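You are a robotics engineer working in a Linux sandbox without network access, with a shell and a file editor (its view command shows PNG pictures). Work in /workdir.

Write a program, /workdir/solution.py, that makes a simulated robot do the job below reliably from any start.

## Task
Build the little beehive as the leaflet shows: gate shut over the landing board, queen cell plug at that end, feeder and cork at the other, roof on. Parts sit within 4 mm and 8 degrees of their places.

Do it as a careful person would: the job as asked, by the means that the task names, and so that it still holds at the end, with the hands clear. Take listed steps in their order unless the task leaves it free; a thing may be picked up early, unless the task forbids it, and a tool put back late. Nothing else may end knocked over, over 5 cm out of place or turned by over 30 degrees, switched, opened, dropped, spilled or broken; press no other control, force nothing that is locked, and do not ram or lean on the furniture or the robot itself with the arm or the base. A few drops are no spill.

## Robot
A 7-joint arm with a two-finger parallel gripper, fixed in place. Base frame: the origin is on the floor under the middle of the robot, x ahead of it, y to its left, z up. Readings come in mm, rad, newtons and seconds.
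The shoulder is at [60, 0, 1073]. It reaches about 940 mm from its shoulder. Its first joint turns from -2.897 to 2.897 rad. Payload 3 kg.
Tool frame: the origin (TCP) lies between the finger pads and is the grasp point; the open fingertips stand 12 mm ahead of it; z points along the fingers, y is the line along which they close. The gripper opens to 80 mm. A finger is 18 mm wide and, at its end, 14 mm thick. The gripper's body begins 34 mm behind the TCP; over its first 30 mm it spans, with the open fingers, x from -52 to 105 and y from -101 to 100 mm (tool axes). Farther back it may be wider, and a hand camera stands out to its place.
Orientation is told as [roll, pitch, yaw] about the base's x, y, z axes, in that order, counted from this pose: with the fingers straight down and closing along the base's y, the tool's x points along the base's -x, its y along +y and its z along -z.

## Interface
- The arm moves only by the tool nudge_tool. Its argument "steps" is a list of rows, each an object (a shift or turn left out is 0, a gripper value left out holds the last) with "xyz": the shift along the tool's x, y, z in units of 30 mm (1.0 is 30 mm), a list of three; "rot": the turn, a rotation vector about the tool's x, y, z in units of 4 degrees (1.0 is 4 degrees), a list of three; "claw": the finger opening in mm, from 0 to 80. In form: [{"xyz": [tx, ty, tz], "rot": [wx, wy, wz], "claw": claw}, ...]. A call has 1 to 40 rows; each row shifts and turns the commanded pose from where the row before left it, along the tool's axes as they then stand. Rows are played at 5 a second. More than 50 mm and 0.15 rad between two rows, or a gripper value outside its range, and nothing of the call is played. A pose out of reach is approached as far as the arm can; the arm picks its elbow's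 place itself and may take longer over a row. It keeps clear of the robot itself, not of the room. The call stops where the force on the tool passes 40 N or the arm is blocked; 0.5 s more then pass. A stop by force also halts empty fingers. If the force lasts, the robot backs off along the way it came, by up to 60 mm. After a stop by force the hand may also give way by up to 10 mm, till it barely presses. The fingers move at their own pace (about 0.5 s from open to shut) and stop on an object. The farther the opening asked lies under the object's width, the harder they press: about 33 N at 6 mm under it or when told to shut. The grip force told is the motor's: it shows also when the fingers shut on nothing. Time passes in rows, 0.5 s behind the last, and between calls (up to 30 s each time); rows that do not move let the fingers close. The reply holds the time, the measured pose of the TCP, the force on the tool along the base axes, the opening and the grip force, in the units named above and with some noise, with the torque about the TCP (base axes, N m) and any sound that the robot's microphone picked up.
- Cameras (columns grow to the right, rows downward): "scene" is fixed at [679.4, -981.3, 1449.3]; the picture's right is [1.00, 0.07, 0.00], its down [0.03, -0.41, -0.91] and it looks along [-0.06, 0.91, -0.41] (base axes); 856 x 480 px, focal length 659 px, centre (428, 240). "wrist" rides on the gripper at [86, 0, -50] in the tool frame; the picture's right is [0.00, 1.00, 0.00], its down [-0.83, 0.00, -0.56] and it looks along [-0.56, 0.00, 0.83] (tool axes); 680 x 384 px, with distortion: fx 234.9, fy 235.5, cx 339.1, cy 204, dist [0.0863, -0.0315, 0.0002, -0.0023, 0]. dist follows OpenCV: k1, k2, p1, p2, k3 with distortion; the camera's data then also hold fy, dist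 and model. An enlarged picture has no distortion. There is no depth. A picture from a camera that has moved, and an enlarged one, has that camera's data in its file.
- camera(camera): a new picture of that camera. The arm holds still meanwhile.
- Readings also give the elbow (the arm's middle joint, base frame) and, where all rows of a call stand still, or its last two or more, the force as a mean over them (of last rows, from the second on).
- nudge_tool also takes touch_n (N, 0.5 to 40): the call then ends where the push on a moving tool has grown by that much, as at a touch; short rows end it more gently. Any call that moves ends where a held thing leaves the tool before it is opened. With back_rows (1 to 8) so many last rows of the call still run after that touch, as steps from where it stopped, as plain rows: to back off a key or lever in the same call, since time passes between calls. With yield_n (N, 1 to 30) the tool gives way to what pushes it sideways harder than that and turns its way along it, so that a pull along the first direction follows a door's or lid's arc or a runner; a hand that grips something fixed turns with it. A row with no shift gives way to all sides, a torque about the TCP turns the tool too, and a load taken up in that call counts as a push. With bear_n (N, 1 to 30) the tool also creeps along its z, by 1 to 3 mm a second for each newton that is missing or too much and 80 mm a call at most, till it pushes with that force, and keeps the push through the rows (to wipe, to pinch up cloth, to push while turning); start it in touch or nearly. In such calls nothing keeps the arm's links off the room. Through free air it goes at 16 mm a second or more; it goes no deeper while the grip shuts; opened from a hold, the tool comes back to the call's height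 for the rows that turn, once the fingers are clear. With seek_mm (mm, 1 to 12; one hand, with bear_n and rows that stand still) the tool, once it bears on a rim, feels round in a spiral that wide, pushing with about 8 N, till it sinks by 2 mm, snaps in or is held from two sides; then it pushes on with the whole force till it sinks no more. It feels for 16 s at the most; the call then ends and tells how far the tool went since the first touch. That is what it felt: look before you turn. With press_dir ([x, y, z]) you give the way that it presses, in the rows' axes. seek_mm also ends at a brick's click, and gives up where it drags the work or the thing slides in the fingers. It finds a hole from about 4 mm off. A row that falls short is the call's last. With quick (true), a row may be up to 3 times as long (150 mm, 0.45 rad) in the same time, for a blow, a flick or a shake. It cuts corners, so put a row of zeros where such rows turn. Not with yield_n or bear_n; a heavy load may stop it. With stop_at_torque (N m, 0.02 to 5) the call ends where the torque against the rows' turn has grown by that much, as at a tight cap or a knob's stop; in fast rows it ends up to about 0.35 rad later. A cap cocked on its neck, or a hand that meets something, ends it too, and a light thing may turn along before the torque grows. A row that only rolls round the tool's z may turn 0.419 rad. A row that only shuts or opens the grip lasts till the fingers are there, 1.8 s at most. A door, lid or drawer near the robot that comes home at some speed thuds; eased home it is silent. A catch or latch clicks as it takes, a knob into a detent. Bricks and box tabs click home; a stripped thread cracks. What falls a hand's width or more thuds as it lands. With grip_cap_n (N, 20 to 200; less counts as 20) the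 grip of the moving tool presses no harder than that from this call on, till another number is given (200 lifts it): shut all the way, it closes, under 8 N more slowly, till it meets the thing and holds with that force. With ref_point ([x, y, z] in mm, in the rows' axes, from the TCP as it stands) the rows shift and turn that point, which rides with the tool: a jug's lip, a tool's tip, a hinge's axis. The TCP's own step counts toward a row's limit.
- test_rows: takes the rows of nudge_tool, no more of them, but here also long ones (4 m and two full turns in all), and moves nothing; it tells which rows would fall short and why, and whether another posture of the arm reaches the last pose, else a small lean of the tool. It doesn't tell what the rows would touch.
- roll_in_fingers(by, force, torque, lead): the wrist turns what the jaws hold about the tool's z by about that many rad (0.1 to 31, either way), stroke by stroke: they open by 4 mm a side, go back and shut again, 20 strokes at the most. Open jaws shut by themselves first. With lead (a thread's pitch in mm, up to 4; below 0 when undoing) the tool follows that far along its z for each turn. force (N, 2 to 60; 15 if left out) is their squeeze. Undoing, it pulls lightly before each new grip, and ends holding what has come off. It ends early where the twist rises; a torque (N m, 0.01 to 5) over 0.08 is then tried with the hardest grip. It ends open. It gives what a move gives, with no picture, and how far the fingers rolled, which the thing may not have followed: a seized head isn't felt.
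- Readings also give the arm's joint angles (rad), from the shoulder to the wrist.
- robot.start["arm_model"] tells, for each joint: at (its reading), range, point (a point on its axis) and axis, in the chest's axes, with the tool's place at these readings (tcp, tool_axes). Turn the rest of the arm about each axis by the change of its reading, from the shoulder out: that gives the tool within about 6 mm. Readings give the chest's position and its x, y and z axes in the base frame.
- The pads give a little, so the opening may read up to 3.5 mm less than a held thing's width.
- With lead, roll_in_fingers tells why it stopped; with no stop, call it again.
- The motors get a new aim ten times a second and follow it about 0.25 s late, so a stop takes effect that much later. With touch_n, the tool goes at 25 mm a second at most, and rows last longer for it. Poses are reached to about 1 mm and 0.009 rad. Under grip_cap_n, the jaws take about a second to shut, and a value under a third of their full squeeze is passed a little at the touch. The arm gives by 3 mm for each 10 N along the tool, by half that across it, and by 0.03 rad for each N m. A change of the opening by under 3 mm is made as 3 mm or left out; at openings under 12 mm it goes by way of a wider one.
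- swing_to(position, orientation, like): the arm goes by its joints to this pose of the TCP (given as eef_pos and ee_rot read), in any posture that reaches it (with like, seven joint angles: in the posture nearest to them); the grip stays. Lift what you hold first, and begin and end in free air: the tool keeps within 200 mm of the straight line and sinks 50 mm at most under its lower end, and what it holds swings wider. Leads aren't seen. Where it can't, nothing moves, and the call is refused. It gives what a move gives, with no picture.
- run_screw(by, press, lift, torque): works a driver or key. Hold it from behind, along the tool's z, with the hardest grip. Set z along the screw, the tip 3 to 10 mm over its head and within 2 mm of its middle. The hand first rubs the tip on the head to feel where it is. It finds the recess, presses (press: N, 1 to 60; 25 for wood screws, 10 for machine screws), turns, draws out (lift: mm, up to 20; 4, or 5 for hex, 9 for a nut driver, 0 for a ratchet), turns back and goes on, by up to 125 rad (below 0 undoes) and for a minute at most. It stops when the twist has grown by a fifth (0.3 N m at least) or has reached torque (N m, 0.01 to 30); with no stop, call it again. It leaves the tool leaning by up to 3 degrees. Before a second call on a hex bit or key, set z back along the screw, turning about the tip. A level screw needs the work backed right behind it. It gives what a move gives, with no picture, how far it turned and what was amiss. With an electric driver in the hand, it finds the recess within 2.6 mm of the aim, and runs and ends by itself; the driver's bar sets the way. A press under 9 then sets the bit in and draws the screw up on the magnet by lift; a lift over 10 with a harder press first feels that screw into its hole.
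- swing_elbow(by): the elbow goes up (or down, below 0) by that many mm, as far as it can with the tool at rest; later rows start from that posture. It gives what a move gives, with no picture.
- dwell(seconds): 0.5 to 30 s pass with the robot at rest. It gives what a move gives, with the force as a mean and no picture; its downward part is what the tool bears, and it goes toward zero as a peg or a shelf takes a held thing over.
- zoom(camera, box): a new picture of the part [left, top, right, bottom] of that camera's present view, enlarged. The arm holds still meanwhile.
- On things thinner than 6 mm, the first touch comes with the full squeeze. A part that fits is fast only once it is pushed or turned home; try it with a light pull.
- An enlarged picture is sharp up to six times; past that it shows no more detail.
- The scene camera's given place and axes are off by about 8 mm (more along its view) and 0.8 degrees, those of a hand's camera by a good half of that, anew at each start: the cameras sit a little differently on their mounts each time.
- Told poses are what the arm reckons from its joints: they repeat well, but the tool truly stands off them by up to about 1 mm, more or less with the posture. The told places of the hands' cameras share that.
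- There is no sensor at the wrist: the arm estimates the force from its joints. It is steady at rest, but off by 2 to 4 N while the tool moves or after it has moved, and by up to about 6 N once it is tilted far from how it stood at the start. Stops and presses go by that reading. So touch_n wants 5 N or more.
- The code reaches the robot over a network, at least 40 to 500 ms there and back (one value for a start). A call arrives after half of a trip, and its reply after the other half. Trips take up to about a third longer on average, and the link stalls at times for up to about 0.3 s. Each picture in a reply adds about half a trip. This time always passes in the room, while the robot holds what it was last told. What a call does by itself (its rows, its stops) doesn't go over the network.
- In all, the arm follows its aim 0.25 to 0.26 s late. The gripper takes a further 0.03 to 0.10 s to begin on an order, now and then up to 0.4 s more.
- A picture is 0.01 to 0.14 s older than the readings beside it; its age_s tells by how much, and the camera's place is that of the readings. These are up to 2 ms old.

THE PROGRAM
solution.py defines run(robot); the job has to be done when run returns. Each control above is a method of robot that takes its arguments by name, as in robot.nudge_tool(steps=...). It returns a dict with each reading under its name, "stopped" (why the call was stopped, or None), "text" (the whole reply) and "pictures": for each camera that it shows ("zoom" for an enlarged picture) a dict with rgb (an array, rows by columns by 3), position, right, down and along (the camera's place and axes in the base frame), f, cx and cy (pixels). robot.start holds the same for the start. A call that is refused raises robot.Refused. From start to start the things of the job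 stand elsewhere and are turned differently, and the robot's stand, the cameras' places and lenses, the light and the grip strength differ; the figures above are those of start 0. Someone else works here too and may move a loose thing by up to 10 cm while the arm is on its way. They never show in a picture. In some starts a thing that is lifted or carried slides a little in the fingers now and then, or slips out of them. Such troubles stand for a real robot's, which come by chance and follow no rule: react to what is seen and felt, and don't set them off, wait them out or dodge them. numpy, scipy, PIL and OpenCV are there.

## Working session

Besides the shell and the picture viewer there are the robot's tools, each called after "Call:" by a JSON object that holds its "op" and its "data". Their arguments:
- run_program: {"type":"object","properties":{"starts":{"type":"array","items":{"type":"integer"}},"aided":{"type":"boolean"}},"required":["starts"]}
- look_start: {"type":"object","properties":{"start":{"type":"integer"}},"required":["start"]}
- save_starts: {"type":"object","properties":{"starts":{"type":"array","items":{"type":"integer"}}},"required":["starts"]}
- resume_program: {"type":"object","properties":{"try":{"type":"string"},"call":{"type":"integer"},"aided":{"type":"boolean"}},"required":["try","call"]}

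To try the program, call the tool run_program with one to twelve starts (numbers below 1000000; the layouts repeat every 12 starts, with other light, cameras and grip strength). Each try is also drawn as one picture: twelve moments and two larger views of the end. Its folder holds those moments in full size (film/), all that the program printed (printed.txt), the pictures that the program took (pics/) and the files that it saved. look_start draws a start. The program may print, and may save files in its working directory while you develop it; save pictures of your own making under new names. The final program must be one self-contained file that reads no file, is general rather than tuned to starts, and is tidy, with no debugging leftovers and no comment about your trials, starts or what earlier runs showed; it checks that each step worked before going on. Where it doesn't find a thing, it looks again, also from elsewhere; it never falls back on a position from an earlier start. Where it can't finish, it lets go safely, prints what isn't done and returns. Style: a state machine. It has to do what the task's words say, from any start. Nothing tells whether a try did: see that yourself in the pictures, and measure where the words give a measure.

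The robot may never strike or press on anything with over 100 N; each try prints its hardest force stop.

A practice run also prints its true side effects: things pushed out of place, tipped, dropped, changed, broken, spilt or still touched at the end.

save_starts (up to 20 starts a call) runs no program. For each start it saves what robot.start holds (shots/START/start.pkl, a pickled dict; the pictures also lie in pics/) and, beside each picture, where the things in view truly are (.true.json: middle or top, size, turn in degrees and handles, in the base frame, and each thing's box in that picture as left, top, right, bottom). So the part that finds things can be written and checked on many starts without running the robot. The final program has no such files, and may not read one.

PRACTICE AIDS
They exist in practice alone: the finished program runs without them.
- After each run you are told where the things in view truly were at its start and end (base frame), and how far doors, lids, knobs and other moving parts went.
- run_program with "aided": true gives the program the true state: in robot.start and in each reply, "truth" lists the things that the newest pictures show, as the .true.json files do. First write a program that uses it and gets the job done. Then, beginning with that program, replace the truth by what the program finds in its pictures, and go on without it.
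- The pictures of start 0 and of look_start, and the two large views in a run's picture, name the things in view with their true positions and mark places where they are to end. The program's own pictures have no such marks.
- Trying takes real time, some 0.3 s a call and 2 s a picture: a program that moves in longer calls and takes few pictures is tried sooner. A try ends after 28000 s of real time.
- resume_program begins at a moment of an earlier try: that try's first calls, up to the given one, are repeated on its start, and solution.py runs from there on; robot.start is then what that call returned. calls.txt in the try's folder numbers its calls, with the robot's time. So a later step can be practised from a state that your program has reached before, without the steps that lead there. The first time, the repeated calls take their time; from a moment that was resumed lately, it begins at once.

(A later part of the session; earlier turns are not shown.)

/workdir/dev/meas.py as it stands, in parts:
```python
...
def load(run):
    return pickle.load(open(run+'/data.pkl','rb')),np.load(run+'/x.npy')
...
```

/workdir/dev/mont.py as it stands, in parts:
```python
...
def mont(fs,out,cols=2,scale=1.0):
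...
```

```bash
cd /workdir && ls && wc -l src/*.py dev/*.py && cat src/*.py
```

```text
dev
pics
runs
shots
solution.py
src
start0
  179 src/10_geometry.py
   92 src/20_parts.py
  123 src/30_arm.py
   53 src/40_vision.py
   40 dev/ba.py
   55 dev/base0.py
   96 dev/meas.py
   31 dev/meas2.py
   13 dev/mont.py
   23 dev/rect.py
  705 total
"""Builds the little beehive.

Lengths are in mm, angles in degrees unless a name says otherwise, and poses
are 4x4 matrices.  Every part has a solid model that is fitted to the edges in
the wrist camera's pictures.  A state machine follows the leaflet's steps and
checks each one in a fresh picture before it goes on.
"""
import itertools

import cv2
import numpy as np
from scipy.spatial.transform import Rotation

# ---------------------------------------------------------------- geometry

UP = np.array([0.0, 0.0, 1.0])


def shift(x=0.0, y=0.0, z=0.0):
    pose = np.eye(4)
    pose[:3, 3] = x, y, z
    return pose


def twist(six):
    """The pose for a shift (mm) and a rotation vector (rad)."""
    pose = shift(*six[:3])
    pose[:3, :3] = Rotation.from_rotvec(six[3:]).as_matrix()
    return pose


def untwist(pose):
    return np.r_[pose[:3, 3], Rotation.from_matrix(pose[:3, :3]).as_rotvec()]


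def turn(axis, degrees):
    i, j = {"x": (1, 2), "y": (2, 0), "z": (0, 1)}[axis]
    c, s = np.cos(np.radians(degrees)), np.sin(np.radians(degrees))
    pose = np.eye(4)
    pose[i, i], pose[i, j], pose[j, i], pose[j, j] = c, -s, s, c
    return pose


def inv(pose):
    back = np.eye(4)
    back[:3, :3] = pose[:3, :3].T
    back[:3, 3] = -pose[:3, :3].T @ pose[:3, 3]
    return back


def apply(pose, points):
    return np.asarray(points, float) @ pose[:3, :3].T + pose[:3, 3]


def unit(vectors):
    return vectors / np.maximum(np.linalg.norm(vectors, axis=-1, keepdims=True), 1e-9)


def heading(vector):
    return np.degrees(np.arctan2(vector[1], vector[0]))


def angle_between(a, b):
    return np.degrees(np.arccos(np.clip(unit(a) @ unit(b), -1, 1)))


def apart(a, b):
    """The distance and the angle between two poses."""
    six = untwist(inv(a) @ b)
    return np.linalg.norm(six[:3]), np.degrees(np.linalg.norm(six[3:]))


def blend(a, b, share):
    """The pose on the straight way from a to b."""
    return a @ twist(untwist(inv(a) @ b) * share)


def raised(pose, height):
    return shift(z=height) @ pose


def levelled(pose):
    """The upright pose with the same place and heading."""
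    return shift(*pose[:3, 3]) @ turn("z", heading(pose[:3, 0]))


class Prism:
    """A convex outline drawn out along z."""

    def __init__(self, outline, bottom, top):
        self.outline = np.array(outline, float)
        self.bottom, self.top = bottom, top
        self.round = len(outline) > 4
        along = unit(np.roll(self.outline, -1, 0) - self.outline)
        sides = np.c_[along[:, 1], -along[:, 0], np.zeros(len(along))]
        self.normals = np.vstack([sides, -UP, UP])
        self.offsets = np.r_[(sides[:, :2] * self.outline).sum(1), -bottom, top]

    def edges(self):
        """Yields the two ends, the two faces' normals and whether the edge is only a limb."""
        for k, here in enumerate(self.outline):
            there = self.outline[(k + 1) % len(self.outline)]
            side = self.normals[k]
            yield np.r_[here, self.bottom], np.r_[there, self.bottom], side, -UP, False
            yield np.r_[here, self.top], np.r_[there, self.top], side, UP, False
            before = self.normals[(k - 1) % len(self.outline)]
            yield np.r_[here, self.bottom], np.r_[here, self.top], side, before, self.round

    def distance(self, points):
        """A lower bound of the distance from the points; negative inside."""
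        return (points @ self.normals.T - self.offsets).max(1)

    def hides(self, points, eye):
        """Which points have this solid between them and the eye."""
        start = points @ self.normals.T - self.offsets + 0.15
        slope = (self.normals @ eye - self.offsets + 0.15) - start
        slope[abs(slope) < 1e-9] = 1e-9
        cross = -start / slope
        enter = np.where(slope < 0, cross, 0).max(1)
        leave = np.where(slope > 0, cross, 1).min(1)
        return enter < leave


def box(x, y, z):
    """A box from three ranges; a single number is a width about zero."""
    (x0, x1), (y0, y1), (z0, z1) = (sorted(r) if np.ndim(r) else (-r / 2, r / 2) for r in (x, y, z))
    return Prism([(x0, y0), (x1, y0), (x1, y1), (x0, y1)], z0, z1)


def disc(diameter, z, x=0.0, y=0.0):
    around = np.linspace(0, 2 * np.pi, 24, endpoint=False)
    return Prism(np.c_[np.cos(around), np.sin(around)] * diameter / 2 + (x, y), *z)


class Shape:
    """A union of prisms, with points spread along its outer edges and round its marks."""

    def __init__(self, solids, marks=(), spacing=2.5):
        self.solids, self.marks = solids, marks
        rows = []
        for solid in list(solids) + list(marks):
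            for a, b, first, second, limb in solid.edges():
                if solid in marks:
                    if second[2] < 1:
                        continue
                    first = UP
                count = max(1, int(round(np.linalg.norm(b - a) / spacing)))
                for share in (np.arange(count) + 0.5) / count:
                    rows.append(np.r_[a + share * (b - a), unit(b - a), first, second, limb])
        rows = np.array(rows)
        points, first, second = rows[:, :3], rows[:, 6:9], rows[:, 9:12]
        is_mark = (first == second).all(1)
        outer = np.ones(len(rows), bool)
        for probe in (first + second, first - 0.5 * second, second - 0.5 * first):
            outer &= self.distance(points + 0.1 * probe) > 0
        rows = rows[outer | is_mark]
        self.points, self.tangents = rows[:, :3], rows[:, 3:6]
        self.first, self.second, self.limb = rows[:, 6:9], rows[:, 9:12], rows[:, 12] > 0
        self.middle = (self.points.min(0) + self.points.max(0)) / 2
        self.radius = np.linalg.norm(self.points - self.middle, axis=1).max()

    def distance(self, points):
        return np.min([solid.distance(points) for solid in self.solids], axis=0)

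    def hides(self, points, eye):
        hidden = np.zeros(len(points), bool)
        rays = points - eye
        nearest = np.clip(rays @ (self.middle - eye) / (rays * rays).sum(1), 0, 1)
        near = np.linalg.norm(eye + nearest[:, None] * rays - self.middle, axis=1) < self.radius + 2
        if near.any():
            hidden[near] = np.any([solid.hides(points[near], eye) for solid in self.solids], axis=0)
        return hidden

    def facing(self, eye):
        """Which edge points can show from the eye, if nothing is in between."""
        rays = eye - self.points
        first, second = (rays * self.first).sum(1) > 0, (rays * self.second).sum(1) > 0
        return np.where(self.limb, first != second, first | second)

# ---------------------------------------------------------------- the kit

SIGNS = (1, -1)
FLOOR_TOP, SIDE_TOP, POST_TOP, RAIL_TOP = 24.0, 124.0, 152.0, 80.0


def hive_shape():
    solids = [box(162, 178.2, (14, FLOOR_TOP)), box(100, (-119, -89.3), (16, FLOOR_TOP))]
    post = [((57.3, 81), (65.3, 89.1)), ((72.3, 81), (59.3, 65.3)),
            ((51.3, 59.75), (59.3, 67.8)), ((51.3, 57.3), (80.3, 89.1))]
    for a, b, (x, y) in itertools.product(SIGNS, SIGNS, post):
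        solids.append(box(np.multiply(x, a), np.multiply(y, b), (FLOOR_TOP, POST_TOP)))
    return Shape(solids)


def side_shape():
    ends = [-64.45] + [y + side for y in (-45, -15, 15, 45) for side in (-5.9, 5.9)] + [64.45]
    return Shape([box(128.9, 10.8, (0, 90))] + [box(ends[k:k + 2], 10.8, (90, 99.8)) for k in range(0, 10, 2)])


def entrance_shape():
    solids = [box(112.9, 10.8, (14, 127.9))]
    for a in SIGNS:
        solids += [box((13 * a, 56.45 * a), 10.8, (0, 14)),
                   box((18.8 * a, 26 * a), (-11.9, -5.4), (0, 55.7)),
                   box((13 * a, 26 * a), (-14.6, -11.9), (0, 55.7))]
    return Shape(solids, spacing=2)


def frame_shape():
    bars = [box((49 * a, 55 * a), 14, (0, 75)) for a in SIGNS]
    return Shape(bars + [box(110, 13.9, (75, 83.8)), box(142, 9.8, (76, 83.8)),
                         box(98, 14, (0, 6)), box(98, 3, (6, 75))])


def feeder_shape():
    solids = [box(95, 15, (0, 2))]
    for a in SIGNS:
        solids += [box(99.4, (7.5 * a, 9.7 * a), (0, 83.8)), box((47.5 * a, 49.7 * a), 15, (0, 83.8)),
                   box((49.7 * a, 70.9 * a), 9.8, (76, 83.8))]
    return Shape(solids)


def cover_shape():
    lips = [box((72.6 * a, 80.6 * a), 57.1, (0, 8)) for a in SIGNS]
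    return Shape(lips + [box(161.2, 57.1, (8, 15.8))], [disc(12, (8, 15.8))])


def roof_shape():
    solids = [box(181, 197, (24, 27.8)), box(69.6, 15.6, (27.8, 52))]
    for a in SIGNS:
        solids += [box((83.5 * a, 90.5 * a), 197, (0, 24)), box(167, (91.5 * a, 98.5 * a), (0, 24))]
    return Shape(solids, spacing=3)


def stand_shape():
    screws = [disc(6.3, (0, 21.5), 15 * a, 9 * b) for a in SIGNS for b in SIGNS]
    return Shape([box(50, (3.3 * a, 15 * a), (0, 21.5)) for a in SIGNS], screws, spacing=2)


def block_shape():
    marks = [disc(12.5, (0, 29.8), 30 * a) for a in SIGNS] + [disc(6.3, (0, 29.8), 52 * a, 10.8 * a) for a in SIGNS]
    return Shape([box(120, 36, (0, 29.8))], marks)


SHAPES = {
    "hive": hive_shape(),
    "side": side_shape(),
    "entrance": entrance_shape(),
    "blue": Shape([box(112.9, 10.8, (0, 127.9))]),
    "gate": Shape([box(35.9, 5, (0, 89.8)), box(15.8, (-17.6, -2.5), (68, 87.7))], spacing=1.5),
    "frame": frame_shape(),
    "feeder": feeder_shape(),
    "cover": cover_shape(),
    "plug": Shape([disc(20, (0, 13.8)), disc(11, (-9.7, 0)), disc(8.2, (-24, -9.7))], spacing=1.5),
    "cork": Shape([disc(21, (0, 11.8)), disc(11, (-10, 0))], spacing=1.5),
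    "roof": roof_shape(),
    "stand": stand_shape(),
    "block": block_shape(),
}


def hand_shape(gap):
    """The gripper in the tool frame, with the wrist behind it."""
    solids = [box(38, 202, (-64, -34)), box(58, 204, (-115, -64)), box((-53, -29), 26, (-81, -43)),
              box((70, 106), 26, (-84, -49)), box((28, 70), 12, (-100, -68)), disc(104, (-260, -115))]
    for a in SIGNS:
        for y, z, width in (((0, 14.4), (-6, 12), 18), ((8, 19), (-12, -6), 19),
                            ((11, 22), (-18, -12), 20), ((11, 25.5), (-34, -18), 22)):
            solids.append(box(width, (np.add(y, gap / 2)) * a, z))
    return Shape(solids, spacing=4)

# ---------------------------------------------------------------- the arm

DOWN = turn("y", 180)
UPPER_ARM, FOREARM, WRIST_OFFSET, HAND_LENGTH = 326.6, 392.8, 88.0, 207.0
MAX_ROWS = 40


class Setback(Exception):
    """A step did not work out and has to be begun again."""


def tool_pose(reply):
    return shift(*reply["eef_pos"]) @ twist(
        np.r_[0, 0, 0, Rotation.from_euler("xyz", reply["ee_rot"]).as_rotvec()]) @ DOWN


def rows_through(start, poses):
    rows = []
    for a, b in zip([start] + poses, poses):
        step = untwist(inv(a) @ b)
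        rows.append({"xyz": (step[:3] / 30).tolist(), "rot": (np.degrees(step[3:]) / 4).tolist()})
    return rows


def divide(start, poses, step, angle=7.5):
    """The way through the poses in steps no longer than given."""
    way = []
    for a, b in zip([start] + poses, poses):
        distance, rotation = apart(a, b)
        count = int(np.ceil(max(distance / step, rotation / angle, 1e-6)))
        way += [blend(a, b, (k + 1) / count) for k in range(count)]
    return way


class Arm:
    """Moves the tool through poses in the base frame and keeps the latest readings."""

    def __init__(self, robot):
        self.robot = robot
        self.shoulder = np.add(robot.start["chest position"], robot.start["arm_model"]["point"][0])
        self.note(robot.start)
        self.aim = self.pose

    def note(self, reply):
        self.pose = tool_pose(reply)
        self.gap = reply["finger_gap"]
        self.force = np.array(reply["ft_force"])
        self.stopped = reply["stopped"]

    def follow(self, way, rest=0, **options):
        """Plays one row for each pose; tells whether the tool got to the last."""
        way = way + way[-1:] * rest
        for first in range(0, len(way), MAX_ROWS):
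            part = way[first:first + MAX_ROWS]
            start = self.aim
            self.note(self.robot.nudge_tool(steps=rows_through(start, part), **options))
            distance, rotation = apart(self.pose, part[-1])
            if self.stopped or distance > 5 or rotation > 2:
                nearest = min(divide(start, part, 0.25 if self.stopped else 50, 1),
                              key=lambda pose: np.linalg.norm(pose[:3, 3] - self.pose[:3, 3]))
                distance, rotation = apart(self.pose, nearest)
                self.aim = nearest if self.stopped and distance < 1.5 and rotation < 1 else self.pose
                return False
            self.aim = part[-1]
        return True

    def move(self, *poses, speed=150, rest=0, **options):
        """Goes straight from pose to pose."""
        return self.follow(divide(self.aim, list(poses), speed / 5), rest, **options)

    def feel(self, pose, force=6, speed=20):
        """Goes straight towards the pose until something is touched."""
        return self.move(pose, speed=speed, touch_n=force)

    def fingers(self, opening, **options):
        self.note(self.robot.nudge_tool(steps=[{"claw": float(np.clip(opening, 0, 80))}], **options))

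    def stretch(self, pose):
        """How many mm the arm has to spare at the pose, and how far its last joint is from its limits."""
        axis = pose[:3, 2]
        flange = pose[:3, 3] - HAND_LENGTH * axis - self.shoulder
        outward = unit(flange - (flange @ axis) * axis)
        spare = UPPER_ARM + FOREARM - np.linalg.norm(flange - WRIST_OFFSET * outward)
        return spare, 164 - abs(self.polar(pose)[5] - 45)

    def polar(self, pose):
        """Bearing, radius, height, the lean in the frame of that bearing, and the roll about the tool."""
        offset = pose[:3, 3] - self.shoulder
        bearing = heading(offset)
        local = turn("z", -bearing) @ pose
        axis = np.cross(-UP, local[:3, 2])
        lean = unit(axis) * np.radians(angle_between(-UP, local[:3, 2]))
        roll = heading((inv(twist(np.r_[0, 0, 0, lean])) @ local @ DOWN)[:3, 0])
        return np.array([bearing, np.hypot(*offset[:2]), pose[2, 3], lean[0], lean[1], (roll + 135) % 360 - 135])

    def from_polar(self, values):
        bearing, radius, height, lean_x, lean_y, roll = values
        return (shift(*self.shoulder[:2]) @ turn("z", bearing) @ shift(radius, 0, height)
                @ twist([0, 0, 0, lean_x, lean_y, 0]) @ turn("z", roll) @ DOWN)

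    def within_reach(self, pose, spare=12):
        """The pose, drawn in towards the robot as far as it has to be."""
        values = self.polar(pose)
        while self.stretch(self.from_polar(values))[0] < spare and values[1] > 300:
            values[1] -= 5
        return self.from_polar(values)

    def arc(self, start, goal):
        """Poses on a way round the shoulder that keeps the last joint within its range."""
        a, b = self.polar(start), self.polar(goal)
        change = b - a
        length = np.linalg.norm([np.radians(change[0]) * (a[1] + b[1]) / 2, change[1], change[2]])
        count = int(np.ceil(max(length / 130, abs(change[5]) / 35, np.linalg.norm(change[3:5]) / 0.4, 1e-6)))
        return [self.within_reach(self.from_polar(a + change * k / count), 6) for k in range(1, count)] + [goal]

    def can_follow(self, poses):
        """Asks the robot whether it would reach the poses, one after the other."""
        try:
            reply = self.robot.test_rows(steps=rows_through(self.aim, poses[:MAX_ROWS]))
        except self.robot.Refused:
            return False
        return "would fall short" not in reply

# ---------------------------------------------------------------- pictures

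PIXEL_CENTRE = 0.5


def camera_pose(picture):
    left, _, right = np.linalg.svd(np.c_[picture["right"], picture["down"], picture["along"]])
    pose = shift(*picture["position"])
    pose[:3, :3] = left @ right
    return pose


class Camera:
    """The wrist camera: where it is told to sit on the tool, and how it truly stands off that."""

    def __init__(self, robot, arm):
        self.robot, self.arm = robot, arm
        self.lens = robot.start["pictures"]["wrist"]
        self.size = np.array(self.lens["rgb"].shape[1::-1], float)
        self.seat = inv(arm.pose) @ camera_pose(self.lens)
        self.seats = [untwist(self.seat)]
        self.error = np.eye(4)

    def shoot(self, points=None, most=4.0):
        """An enlarged picture round the points, or of all that is in view."""
        low, high = np.array([60.0, 15.0]), self.size - (60, 50)
        if points is not None:
            local = apply(inv(self.arm.aim @ self.seat @ self.error), points)
            local = local[local[:, 2] > 10]
            if len(local):
                spots = local[:, :2] / local[:, 2:] * self.lens["f"] + (self.lens["cx"], self.lens["cy"])
                low, high = (np.clip(corner, (60, 5), self.size - (60, 5)) for corner in (spots.min(0), spots.max(0)))
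        half = self.size / 2 * np.clip(((high - low) / self.size).max() * 1.08, 1 / most, 0.9)
        middle = np.clip((low + high) / 2, half + 0.5, self.size - half - 0.5)
        reply = self.robot.zoom(camera="wrist", box=np.r_[middle - half, middle + half].tolist())
        picture = reply["pictures"]["zoom"]
        return View(picture, self, self.arm.gap)

    def learn_seat(self, view):
        """Averages the camera's place on the tool over the readings so far."""
        self.seats.append(untwist(inv(self.arm.pose) @ view.told))
        self.seat = twist(np.mean(self.seats, axis=0))


class View:
    """One picture with its camera."""

    def __init__(self, picture, camera, gap):
        self.camera, self.gap = camera, gap
        self.told = camera_pose(picture)
        self.rgb = picture["rgb"]
        self.focal = picture["f"]
        self.centre = np.array([picture["cx"], picture["cy"]]) - PIXEL_CENTRE
```

```bash
cd /workdir && cat /tmp/tail.py; ls runs; ls runs/010_start12; cat dev/mont.py; cat dev/meas2.py | head -150
```

```text
import pickle
def run(robot):
    arm=Arm(robot);cam=Camera(robot,arm)
    sc=robot.start['pictures']['scene'];table=arm.shoulder[2]-333
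    hit=sc['position']+sc['along']*(table+60-sc['position'][2])/sc['along'][2]
    mid=heading(hit-arm.shoulder)-8
    plan=[(b,470,table+400,.24) for b in (-40,-13,13,40)]+[(b,640,table+320,.17) for b in (42,21,0,-21,-42)]
    data=[]
    arm.move(shift(z=max(0,table+330-arm.aim[2,3]))@arm.aim)
    for b,r,z,l in plan:
        g=arm.from_polar([mid+b,r,z,0,l,0])
        ok=arm.move(*arm.arc(arm.aim,g),speed=240,rest=1)
        rep=robot.zoom(camera='wrist',box=[50,10,630,338])
        data.append(dict(pic=rep['pictures']['zoom'],pose=arm.pose,truth=rep.get('truth'),ok=ok))
        if not ok: print('short',b,r,arm.stopped)
    tr={(t['name'],tuple(t['centre'])):t for d in data for t in d['truth']}
    L=[t for t in tr.values() if t['name']=='leaflet'][0]
    H=[t for t in tr.values() if t['name']=='hive floor'][0]
    c=np.array(H['centre']);b=heading(c-arm.shoulder)
    for roll,lean in ((0,10),(80,20),(160,25),(-80,20)):
        Rr=turn('z',b+roll)@turn('y',lean)@DOWN
        g=shift(*(c+UP*10-320*(Rr@cam.seat)[:3,2]))@Rr@inv(shift(*cam.seat[:3,3]))
        g=arm.within_reach(g)
        ok=arm.move(*arm.arc(arm.aim,g),speed=240,rest=1)
        if not ok: print('short',roll,arm.stopped)
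        v=cam.shoot(apply(shift(*c),[[a*110,b_*110,z] for a in SIGNS for b_ in SIGNS for z in (-50,76)]))
        data.append(dict(pic=dict(rgb=v.rgb,position=v.told[:3,3],right=v.told[:3,0],down=v.told[:3,1],along=v.told[:3,2],f=v.focal,cx=v.centre[0]+.5,cy=v.centre[1]+.5),pose=arm.pose,ok=ok))
    pickle.dump(dict(data=data,truth=list(tr.values()),start=robot.start),open('survey.pkl','wb'))
002_start1
003_start3
004_start3
005_start3
006_start4
007_start4
008_start1
009_start1
010_start12
010_start13
010_start14
010_start15
010_start16
010_start17
010_start18
010_start19
010_start20
010_start21
010_start22
010_start23
calls.txt
film
film.png
pics
printed.txt
solution.py
survey.pkl
import sys
from PIL import Image, ImageDraw
def mont(fs,out,cols=2,scale=1.0):
    ims=[Image.open(f).convert('RGB') if isinstance(f,str) else Image.fromarray(f) for f in fs]
    if scale!=1: ims=[i.resize((int(i.width*scale),int(i.height*scale)),Image.LANCZOS) for i in ims]
    w=max(i.width for i in ims);h=max(i.height for i in ims)
    W=Image.new('RGB',(w*cols,h*((len(ims)+cols-1)//cols)))
    for k,i in enumerate(ims):
        W.paste(i,(w*(k%cols),h*(k//cols)))
        if isinstance(fs[k],str): ImageDraw.Draw(W).text((w*(k%cols)+3,h*(k//cols)+3),fs[k].split('/')[-1],fill=(0,255,255))
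    W.save(out)
if __name__=='__main__':
    mont(sys.argv[3:],'/tmp/m.png',int(sys.argv[1]),float(sys.argv[2]))
exec(open('/workdir/dev/meas.py').read())
D3,_=load('runs/005_start3');x3=np.array([2.226,0.904,1.706,-0.254,-0.087,0.199])
D4,_=load('runs/007_start4');x4=np.array([-4.458,0.769,-5.492,0.916,-0.209,-0.267])
def P(D,*t): return [d['pic'] for d in D if d['tag'] in t]
def side(L=129,T=11,H=100,nw=11.6,nd=9,p=30):
    e=[-L/2]+[c*p+k*nw/2 for c in(-1.5,-.5,.5,1.5) for k in(-1,1)]+[L/2]
    return [box(L,T,(0,H-nd))]+[box(e[i:i+2],T,(H-nd,H)) for i in range(0,10,2)],[]
def frame(L=110,T=14,H=84,tb=10,E=142,ew=10,eh=8,sb=6,st=12,sl=110):
    return [box(L,T,(H-tb,H)),box(E,ew,(H-eh,H)),box((sl/2-sb,sl/2),st,(0,H-tb)),box((-sl/2+sb,-sl/2),st,(0,H-tb)),box(sl-2*sb,3,(0,H-tb))],[]
def feeder(L=100,T=20,H=84,E=142,ew=10,eh=8,w=2):
    return [box(L,(T/2-w,T/2),(0,H)),box(L,(-T/2+w,-T/2),(0,H)),box((L/2-w,L/2),T,(0,H)),box((-L/2+w,-L/2),T,(0,H)),box((L/2,E/2),ew,(H-eh,H)),box((-L/2,-E/2),ew,(H-eh,H))],[]
def cover(L=161,W=57,H=16,t=8,lip=8,hole=12.5,hy=0):
    return [box(L,W,(H-t,H)),box((L/2-lip,L/2),W,(0,H-t)),box((-L/2+lip,-L/2),W,(0,H-t))],[disc(hole,(0,H),0,hy)]
def roof(L=181,W=197,H=29,t=5,hl=60,hw=16,hh=53,rl=180,rw=196):
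    return [box(L,W,(H-t,H)),box(rl,rw,(0,H-t)),box(hl,hw,(H,hh))],[]
def entr(L=113,T=11,H=128,ro=23,ri=18.8,li=13,g=5.5,rt=9,rh=55):
    s=[box(L,T,(0,H))]
    for a in(1,-1): s+=[box((a*ri,a*ro),(-T/2-g,-T/2),(0,rh)),box((a*li,a*ro),(-T/2-rt,-T/2-g),(0,rh))]
    return s,[]
def gate(W=36,t=4,H=90,kw=16,kd=20,k0=66,k1=84):
    return [box(W,t,(0,H)),box(kw,(t/2-kd,-t/2),(k0,k1))],[]
def stand(L=50,g=5.6,W=29.6,H=25,sx=15,sy=9,sd=6):
    return [box(L,(g/2,W/2),(0,H)),box(L,(-g/2,-W/2),(0,H))],[disc(sd,(0,H),a*sx,b*sy) for a in(1,-1) for b in(1,-1)]
def block(L=120,W=36,H=30,hx=30,hole=12.5,cd=21,ch=44,sx=52,sy=10,sd=6):
    return [box(L,W,(0,H)),disc(cd,(H,ch),hx)],[disc(hole,(0,H),-hx),disc(sd,(0,H),sx,sy),disc(sd,(0,H),-sx,-sy)]
def plug(hd=20,H=42,hh=14,nd=11.4,nh=8,cd=8,tip=5):
    return [disc(hd,(-hh/2,hh/2)),disc(nd,(-hh/2-nh,-hh/2)),disc(cd,(hh/2-H+tip,-hh/2-nh))],[]
ims=[]
def go(name,pics,x,poses,show,**k):
    f=globals()[name];par=defaults(f);print(name);fx=k.pop('fix',())
    r=measure(pics,x,f,par,poses,[p for p in par if p not in fx],show=show,**k);ims.extend(measure.ims);return r
```

View /workdir/start0/pics/000_scene.png

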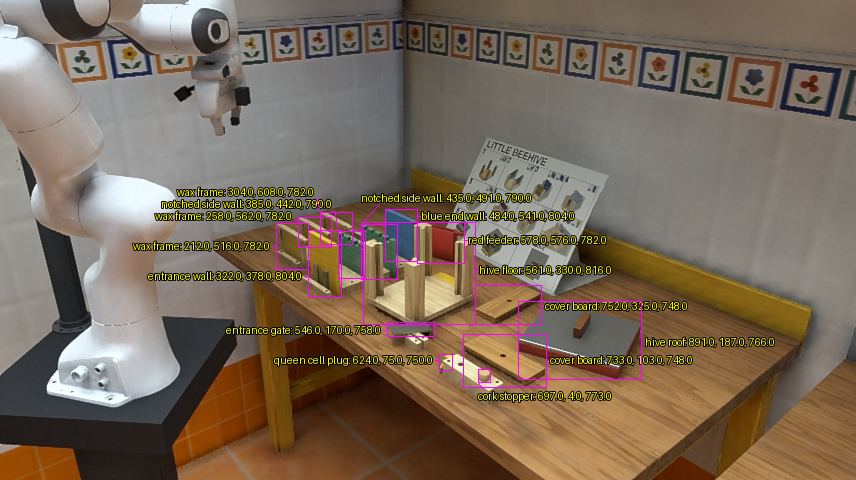

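```bash
cd /workdir && cat > /tmp/a.py <<'E'
import pickle,sys
sys.path.insert(0,'dev')
from mont import mont
s=pickle.load(open('runs/010_start%s/survey.pkl'%sys.argv[1],'rb'))
mont([d['pic']['rgb'] for d in s['data'][:9]],'/tmp/m.png',3,0.95)
for t in s['truth']: print({k:v for k,v in t.items() if k!='box'})
E
python3 /tmp/a.py 12; cat dev/meas.py
```

```text
{'name': 'hive floor', 'centre': [561.0, 330.0, 816.0], 'size': [162.0, 208.0, 152.0], 'yaw': 138.0, 'tilt': 0, 'foot_top_z': [740.0, 892.0]}
{'name': 'notched side wall', 'centre': [385.0, 442.0, 790.0], 'size': [129.0, 11.0, 100.0], 'yaw': -45.0, 'tilt': 0, 'foot_top_z': [740.0, 840.0]}
{'name': 'notched side wall', 'centre': [435.0, 491.0, 790.0], 'size': [129.0, 11.0, 100.0], 'yaw': -45.0, 'tilt': 0, 'foot_top_z': [740.0, 840.0]}
{'name': 'blue end wall', 'centre': [484.0, 541.0, 804.0], 'size': [113.0, 11.0, 128.0], 'yaw': -45.0, 'tilt': 0, 'foot_top_z': [740.0, 868.0]}
{'name': 'entrance wall', 'centre': [322.0, 378.0, 804.0], 'size': [113.0, 20.0, 128.0], 'yaw': -45.0, 'tilt': 0, 'foot_top_z': [740.0, 868.0]}
{'name': 'wax frame', 'centre': [212.0, 516.0, 782.0], 'size': [142.0, 14.0, 84.0], 'yaw': -45.0, 'tilt': 0, 'foot_top_z': [740.0, 824.0]}
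{'name': 'wax frame', 'centre': [258.0, 562.0, 782.0], 'size': [142.0, 14.0, 84.0], 'yaw': -45.0, 'tilt': 0, 'foot_top_z': [740.0, 824.0]}
{'name': 'wax frame', 'centre': [304.0, 608.0, 782.0], 'size': [142.0, 14.0, 84.0], 'yaw': -45.0, 'tilt': 0, 'foot_top_z': [740.0, 824.0]}
{'name': 'red feeder', 'centre': [578.0, 576.0, 782.0], 'size': [142.0, 20.0, 84.0], 'yaw': 152.0, 'tilt': 0, 'foot_top_z': [740.0, 824.0]}
{'name': 'entrance gate', 'centre': [546.0, 170.0, 758.0], 'size': [36.0, 20.0, 90.0], 'yaw': 125.0, 'tilt': 101, 'foot_top_z': [739.0, 777.0]}
{'name': 'cover board', 'centre': [752.0, 325.0, 748.0], 'size': [161.0, 57.0, 16.0], 'yaw': 49.0, 'tilt': 0, 'foot_top_z': [740.0, 756.0]}
{'name': 'cover board', 'centre': [733.0, 103.0, 748.0], 'size': [161.0, 57.0, 16.0], 'yaw': -43.0, 'tilt': 0, 'foot_top_z': [740.0, 756.0]}
{'name': 'queen cell plug', 'centre': [624.0, 75.0, 750.0], 'size': [20.0, 20.0, 42.0], 'yaw': 152.0, 'tilt': 90, 'foot_top_z': [740.0, 760.0]}
{'name': 'cork stopper', 'centre': [697.0, 4.0, 773.0], 'size': [21.0, 21.0, 22.0], 'yaw': -45.0, 'tilt': 0, 'foot_top_z': [762.0, 784.0]}
{'name': 'hive roof', 'centre': [891.0, 187.0, 766.0], 'size': [181.0, 197.0, 53.0], 'yaw': -114.0, 'tilt': 0, 'foot_top_z': [740.0, 793.0]}
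{'name': 'leaflet', 'centre': [789.0, 600.0, 873.0], 'size': [420.0, 193.0, 265.0], 'yaw': -50.0, 'tilt': 0, 'foot_top_z': [740.0, 1005.0]}
# dev only: fit shape parameters + poses + mount on recorded views
import sys,pickle; sys.path.insert(0,'/workdir/dev')
exec(open('/workdir/src/10_geometry.py').read())
from mont import mont
from scipy.optimize import least_squares
FS=[1.,0]
def campose(pic):
    R=np.array([pic['right'],pic['down'],pic['along']]).T;u,_,v=np.linalg.svd(R)
    T=shift(*pic['position']);T[:3,:3]=u@v;return T
def proj(pic,C,X):
    Q=apply(inv(C),X);return Q[:,:2]/Q[:,2:]*pic['f']*FS[0]+[pic['cx']-.5,pic['cy']-.5],Q[:,2]
def verts(solids):
    return np.concatenate([np.r_[np.c_[s.outline,np.full(len(s.outline),s.bottom)],np.c_[s.outline,np.full(len(s.outline),s.top)]] for s in solids])
def anchor(sh):
    al=list(sh.solids)+list(sh.marks);V=verts(al);E=[];o=0
    for s in al:
        n=len(s.outline)
        for k in range(n): E+=[(o+k,o+(k+1)%n),(o+n+k,o+n+(k+1)%n),(o+k,o+n+k)]
        o+=2*n
    E=np.array(E);A=V[E[:,0]];B=V[E[:,1]]-A
    t=np.clip(((sh.points[:,None]-A)*B).sum(2)/np.maximum((B*B).sum(1),1e-9),0,1)
    d=np.linalg.norm(sh.points[:,None]-A-t[...,None]*B,axis=2);k=d.argmin(1)
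    return E[k],t[np.arange(len(k)),k]
def search(img,uv,n,R):
    s=np.arange(-R-2,R+2.01,.5);t=np.c_[-n[:,1],n[:,0]]
    prof=0
    for o in(-1.2,0,1.2):
        m=(uv[:,None]+s[None,:,None]*n[:,None]+o*t[:,None]).astype('f4')
        prof=prof+cv2.remap(img,m[...,0],m[...,1],cv2.INTER_CUBIC,borderMode=cv2.BORDER_REPLICATE)/3
    g=np.linalg.norm(prof[:,2:]-prof[:,:-2],axis=2);s=s[1:-1]
    pk=(g[:,1:-1]>=g[:,2:])&(g[:,1:-1]>g[:,:-2])
    sc=np.where(pk,np.minimum(g[:,1:-1],25)*np.exp(-.5*(s[1:-1]/(R*.5))**2),0)
    k=sc.argmax(1)+1;i=np.arange(len(k));a,b,c=g[i,k-1],g[i,k],g[i,k+1]
    return s[k]+.25*(a-c)/np.minimum(a-2*b+c,-1e-6),np.where(sc.max(1)>0,b,0)
def measure(pics,x,make,par,poses,free,occl=(),mount=False,jit=.3,Rs=(7,5,4,3,2.5,2,2),tilt=False,show=None,zs=.3):
    par=dict(par);M=twist(np.r_[x[:3],x[3:]/100]);poses=list(poses)
    Cs=[campose(p) for p in pics];J=[np.eye(4) for p in pics]
    imgs=[cv2.GaussianBlur(p['rgb'].astype('f4'),(0,0),.7) for p in pics]
    S=np.array([1,1,1,.01,.01,.01]);P0=list(poses)
    for R in Rs:
        sh=Shape(*make(**par),spacing=1.5);E,t=anchor(sh);obs=[]
        for v,p in enumerate(pics):
            C=Cs[v]@J[v]@M
            for b,T in enumerate(poses):
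                eye=apply(inv(T),C[:3,3]);X=apply(T,sh.points);uv,z=proj(p,C,X)
                h,w=p['rgb'].shape[:2]
                ok=sh.facing(eye)&(uv[:,0]>4)&(uv[:,0]<w-5)&(uv[:,1]>4)&(uv[:,1]<h-5)&(z>0)
                for s2,T2 in [(sh,T3) for T3 in poses]+list(occl):
                    if ok.any(): ok[ok]=~s2.hides(apply(inv(T2),X[ok]),apply(inv(T2),C[:3,3]))
                if ok.sum()<5: continue
                i=np.where(ok)[0];d=unit(proj(p,C,X[i]+sh.tangents[i]@T[:3,:3].T)[0]-uv[i]);n=np.c_[-d[:,1],d[:,0]]
                off,g=search(imgs[v],uv[i],n,R)
                k=g>3
                obs.append((v,b,i[k],uv[i][k]+off[k,None]*n[k],n[k],np.minimum(g[k]/15,1),uv[i]))
        fs0=FS[0];nb=len(poses);nv=len(pics)
        def unpack(y):
            FS[0]=fs0+y[-1]*.002*FS[1]
            q=dict(par);q.update({k:par[k]+y[i] for i,k in enumerate(free)});y=y[len(free):]
            return q,[T@twist(y[6*b:6*b+6]*S) for b,T in enumerate(poses)],M@twist(y[6*nb:6*nb+6]*S*mount),[J[v]@shift(*y[6*nb+6+3*v:6*nb+9+3*v]) for v in range(nv)]
        def f(y):
            q,Ps,M2,J2=unpack(y);so,ma=make(**q);V=verts(list(so)+list(ma));P=V[E[:,0]]*(1-t[:,None])+V[E[:,1]]*t[:,None]
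            r=[((proj(pics[v],Cs[v]@J2[v]@M2,apply(Ps[b],P[i]))[0]-m)*n).sum(1)*w for v,b,i,m,n,w,_ in obs]
            r=np.concatenate(r);c=R/5;r=np.sign(r)*c*np.sqrt(np.log1p((r/c)**2))
            pr=[j[:3,3]/jit*1.5 for j in J2]+[y[:len(free)]*.3,y[len(free):]*.02]
            for T,T0 in zip(Ps,P0):
                pr.append([(T[2,3]-T0[2,3])/zs*2]); pr.append((T[2,:3]-T0[2,:3])*(10 if tilt else 3000))
            return np.concatenate([r]+pr)
        r=least_squares(f,np.zeros(len(free)+6*nb+7+3*nv),max_nfev=8,x_scale=1.)
        par,poses,M,J=unpack(r.x)
    print({k:round(float(par[k]),2) for k in free},'rms',round(np.sqrt(np.mean(r.fun**2)),3),len(r.fun),'jit',np.std([j[:3,3] for j in J]).round(2))
    for T in poses: print('  pose',T[:3,3].round(2),round(heading(T[:3,0]),2),T[2,:3].round(4))
    if mount: print('  fs',round(FS[0],4),'mount',(untwist(M)/[1,1,1,.01,.01,.01]).round(3))
    if show is not None:
        ims=[]
        for v in show:
            k=2;im=cv2.resize(pics[v]['rgb'],None,fx=k,fy=k,interpolation=cv2.INTER_CUBIC);al=[]
            for o in obs:
                if o[0]==v:
                    al.append(o[6])
                    for u in o[6]: im[int((u[1]+.5)*k),int((u[0]+.5)*k)]=(0,255,255)
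            al=np.concatenate(al)*k;lo=np.maximum(al.min(0)-20,0).astype(int);hi=(al.max(0)+20).astype(int)
            ims.append(im[lo[1]:hi[1],lo[0]:hi[0]])
        measure.ims=ims
    return par,poses,untwist(M)/[1,1,1,.01,.01,.01]
def load(run):
    return pickle.load(open(run+'/data.pkl','rb')),np.load(run+'/x.npy')
def at(x,y,yaw,z=740): return shift(x,y,z)@turn('z',yaw)
def hive(X=81,Y=89,xi=51,yi=59,ga=59.7,gb=72.3,gy=65,ea=67.7,eb=80.3,ex=57,H=152,F=22,F0=12,lw=50,ly=119,lz=22):
    s=[box(2*X,2*Y,(F0,F)),box(2*lw,(-ly,-Y-.2),(lz-8,lz))]
    for a in(1,-1):
        for b in(1,-1):
            for xr,yr in(((ex,X),(gy,Y)),((gb,X),(yi,gy)),((xi,ga),(yi,ea)),((xi,ex),(eb,Y))):
                s.append(box(np.array(xr)*a,np.array(yr)*b,(F,H)))
    return s,[]
import inspect
def defaults(f): return {k:v.default for k,v in inspect.signature(f).parameters.items()}
```

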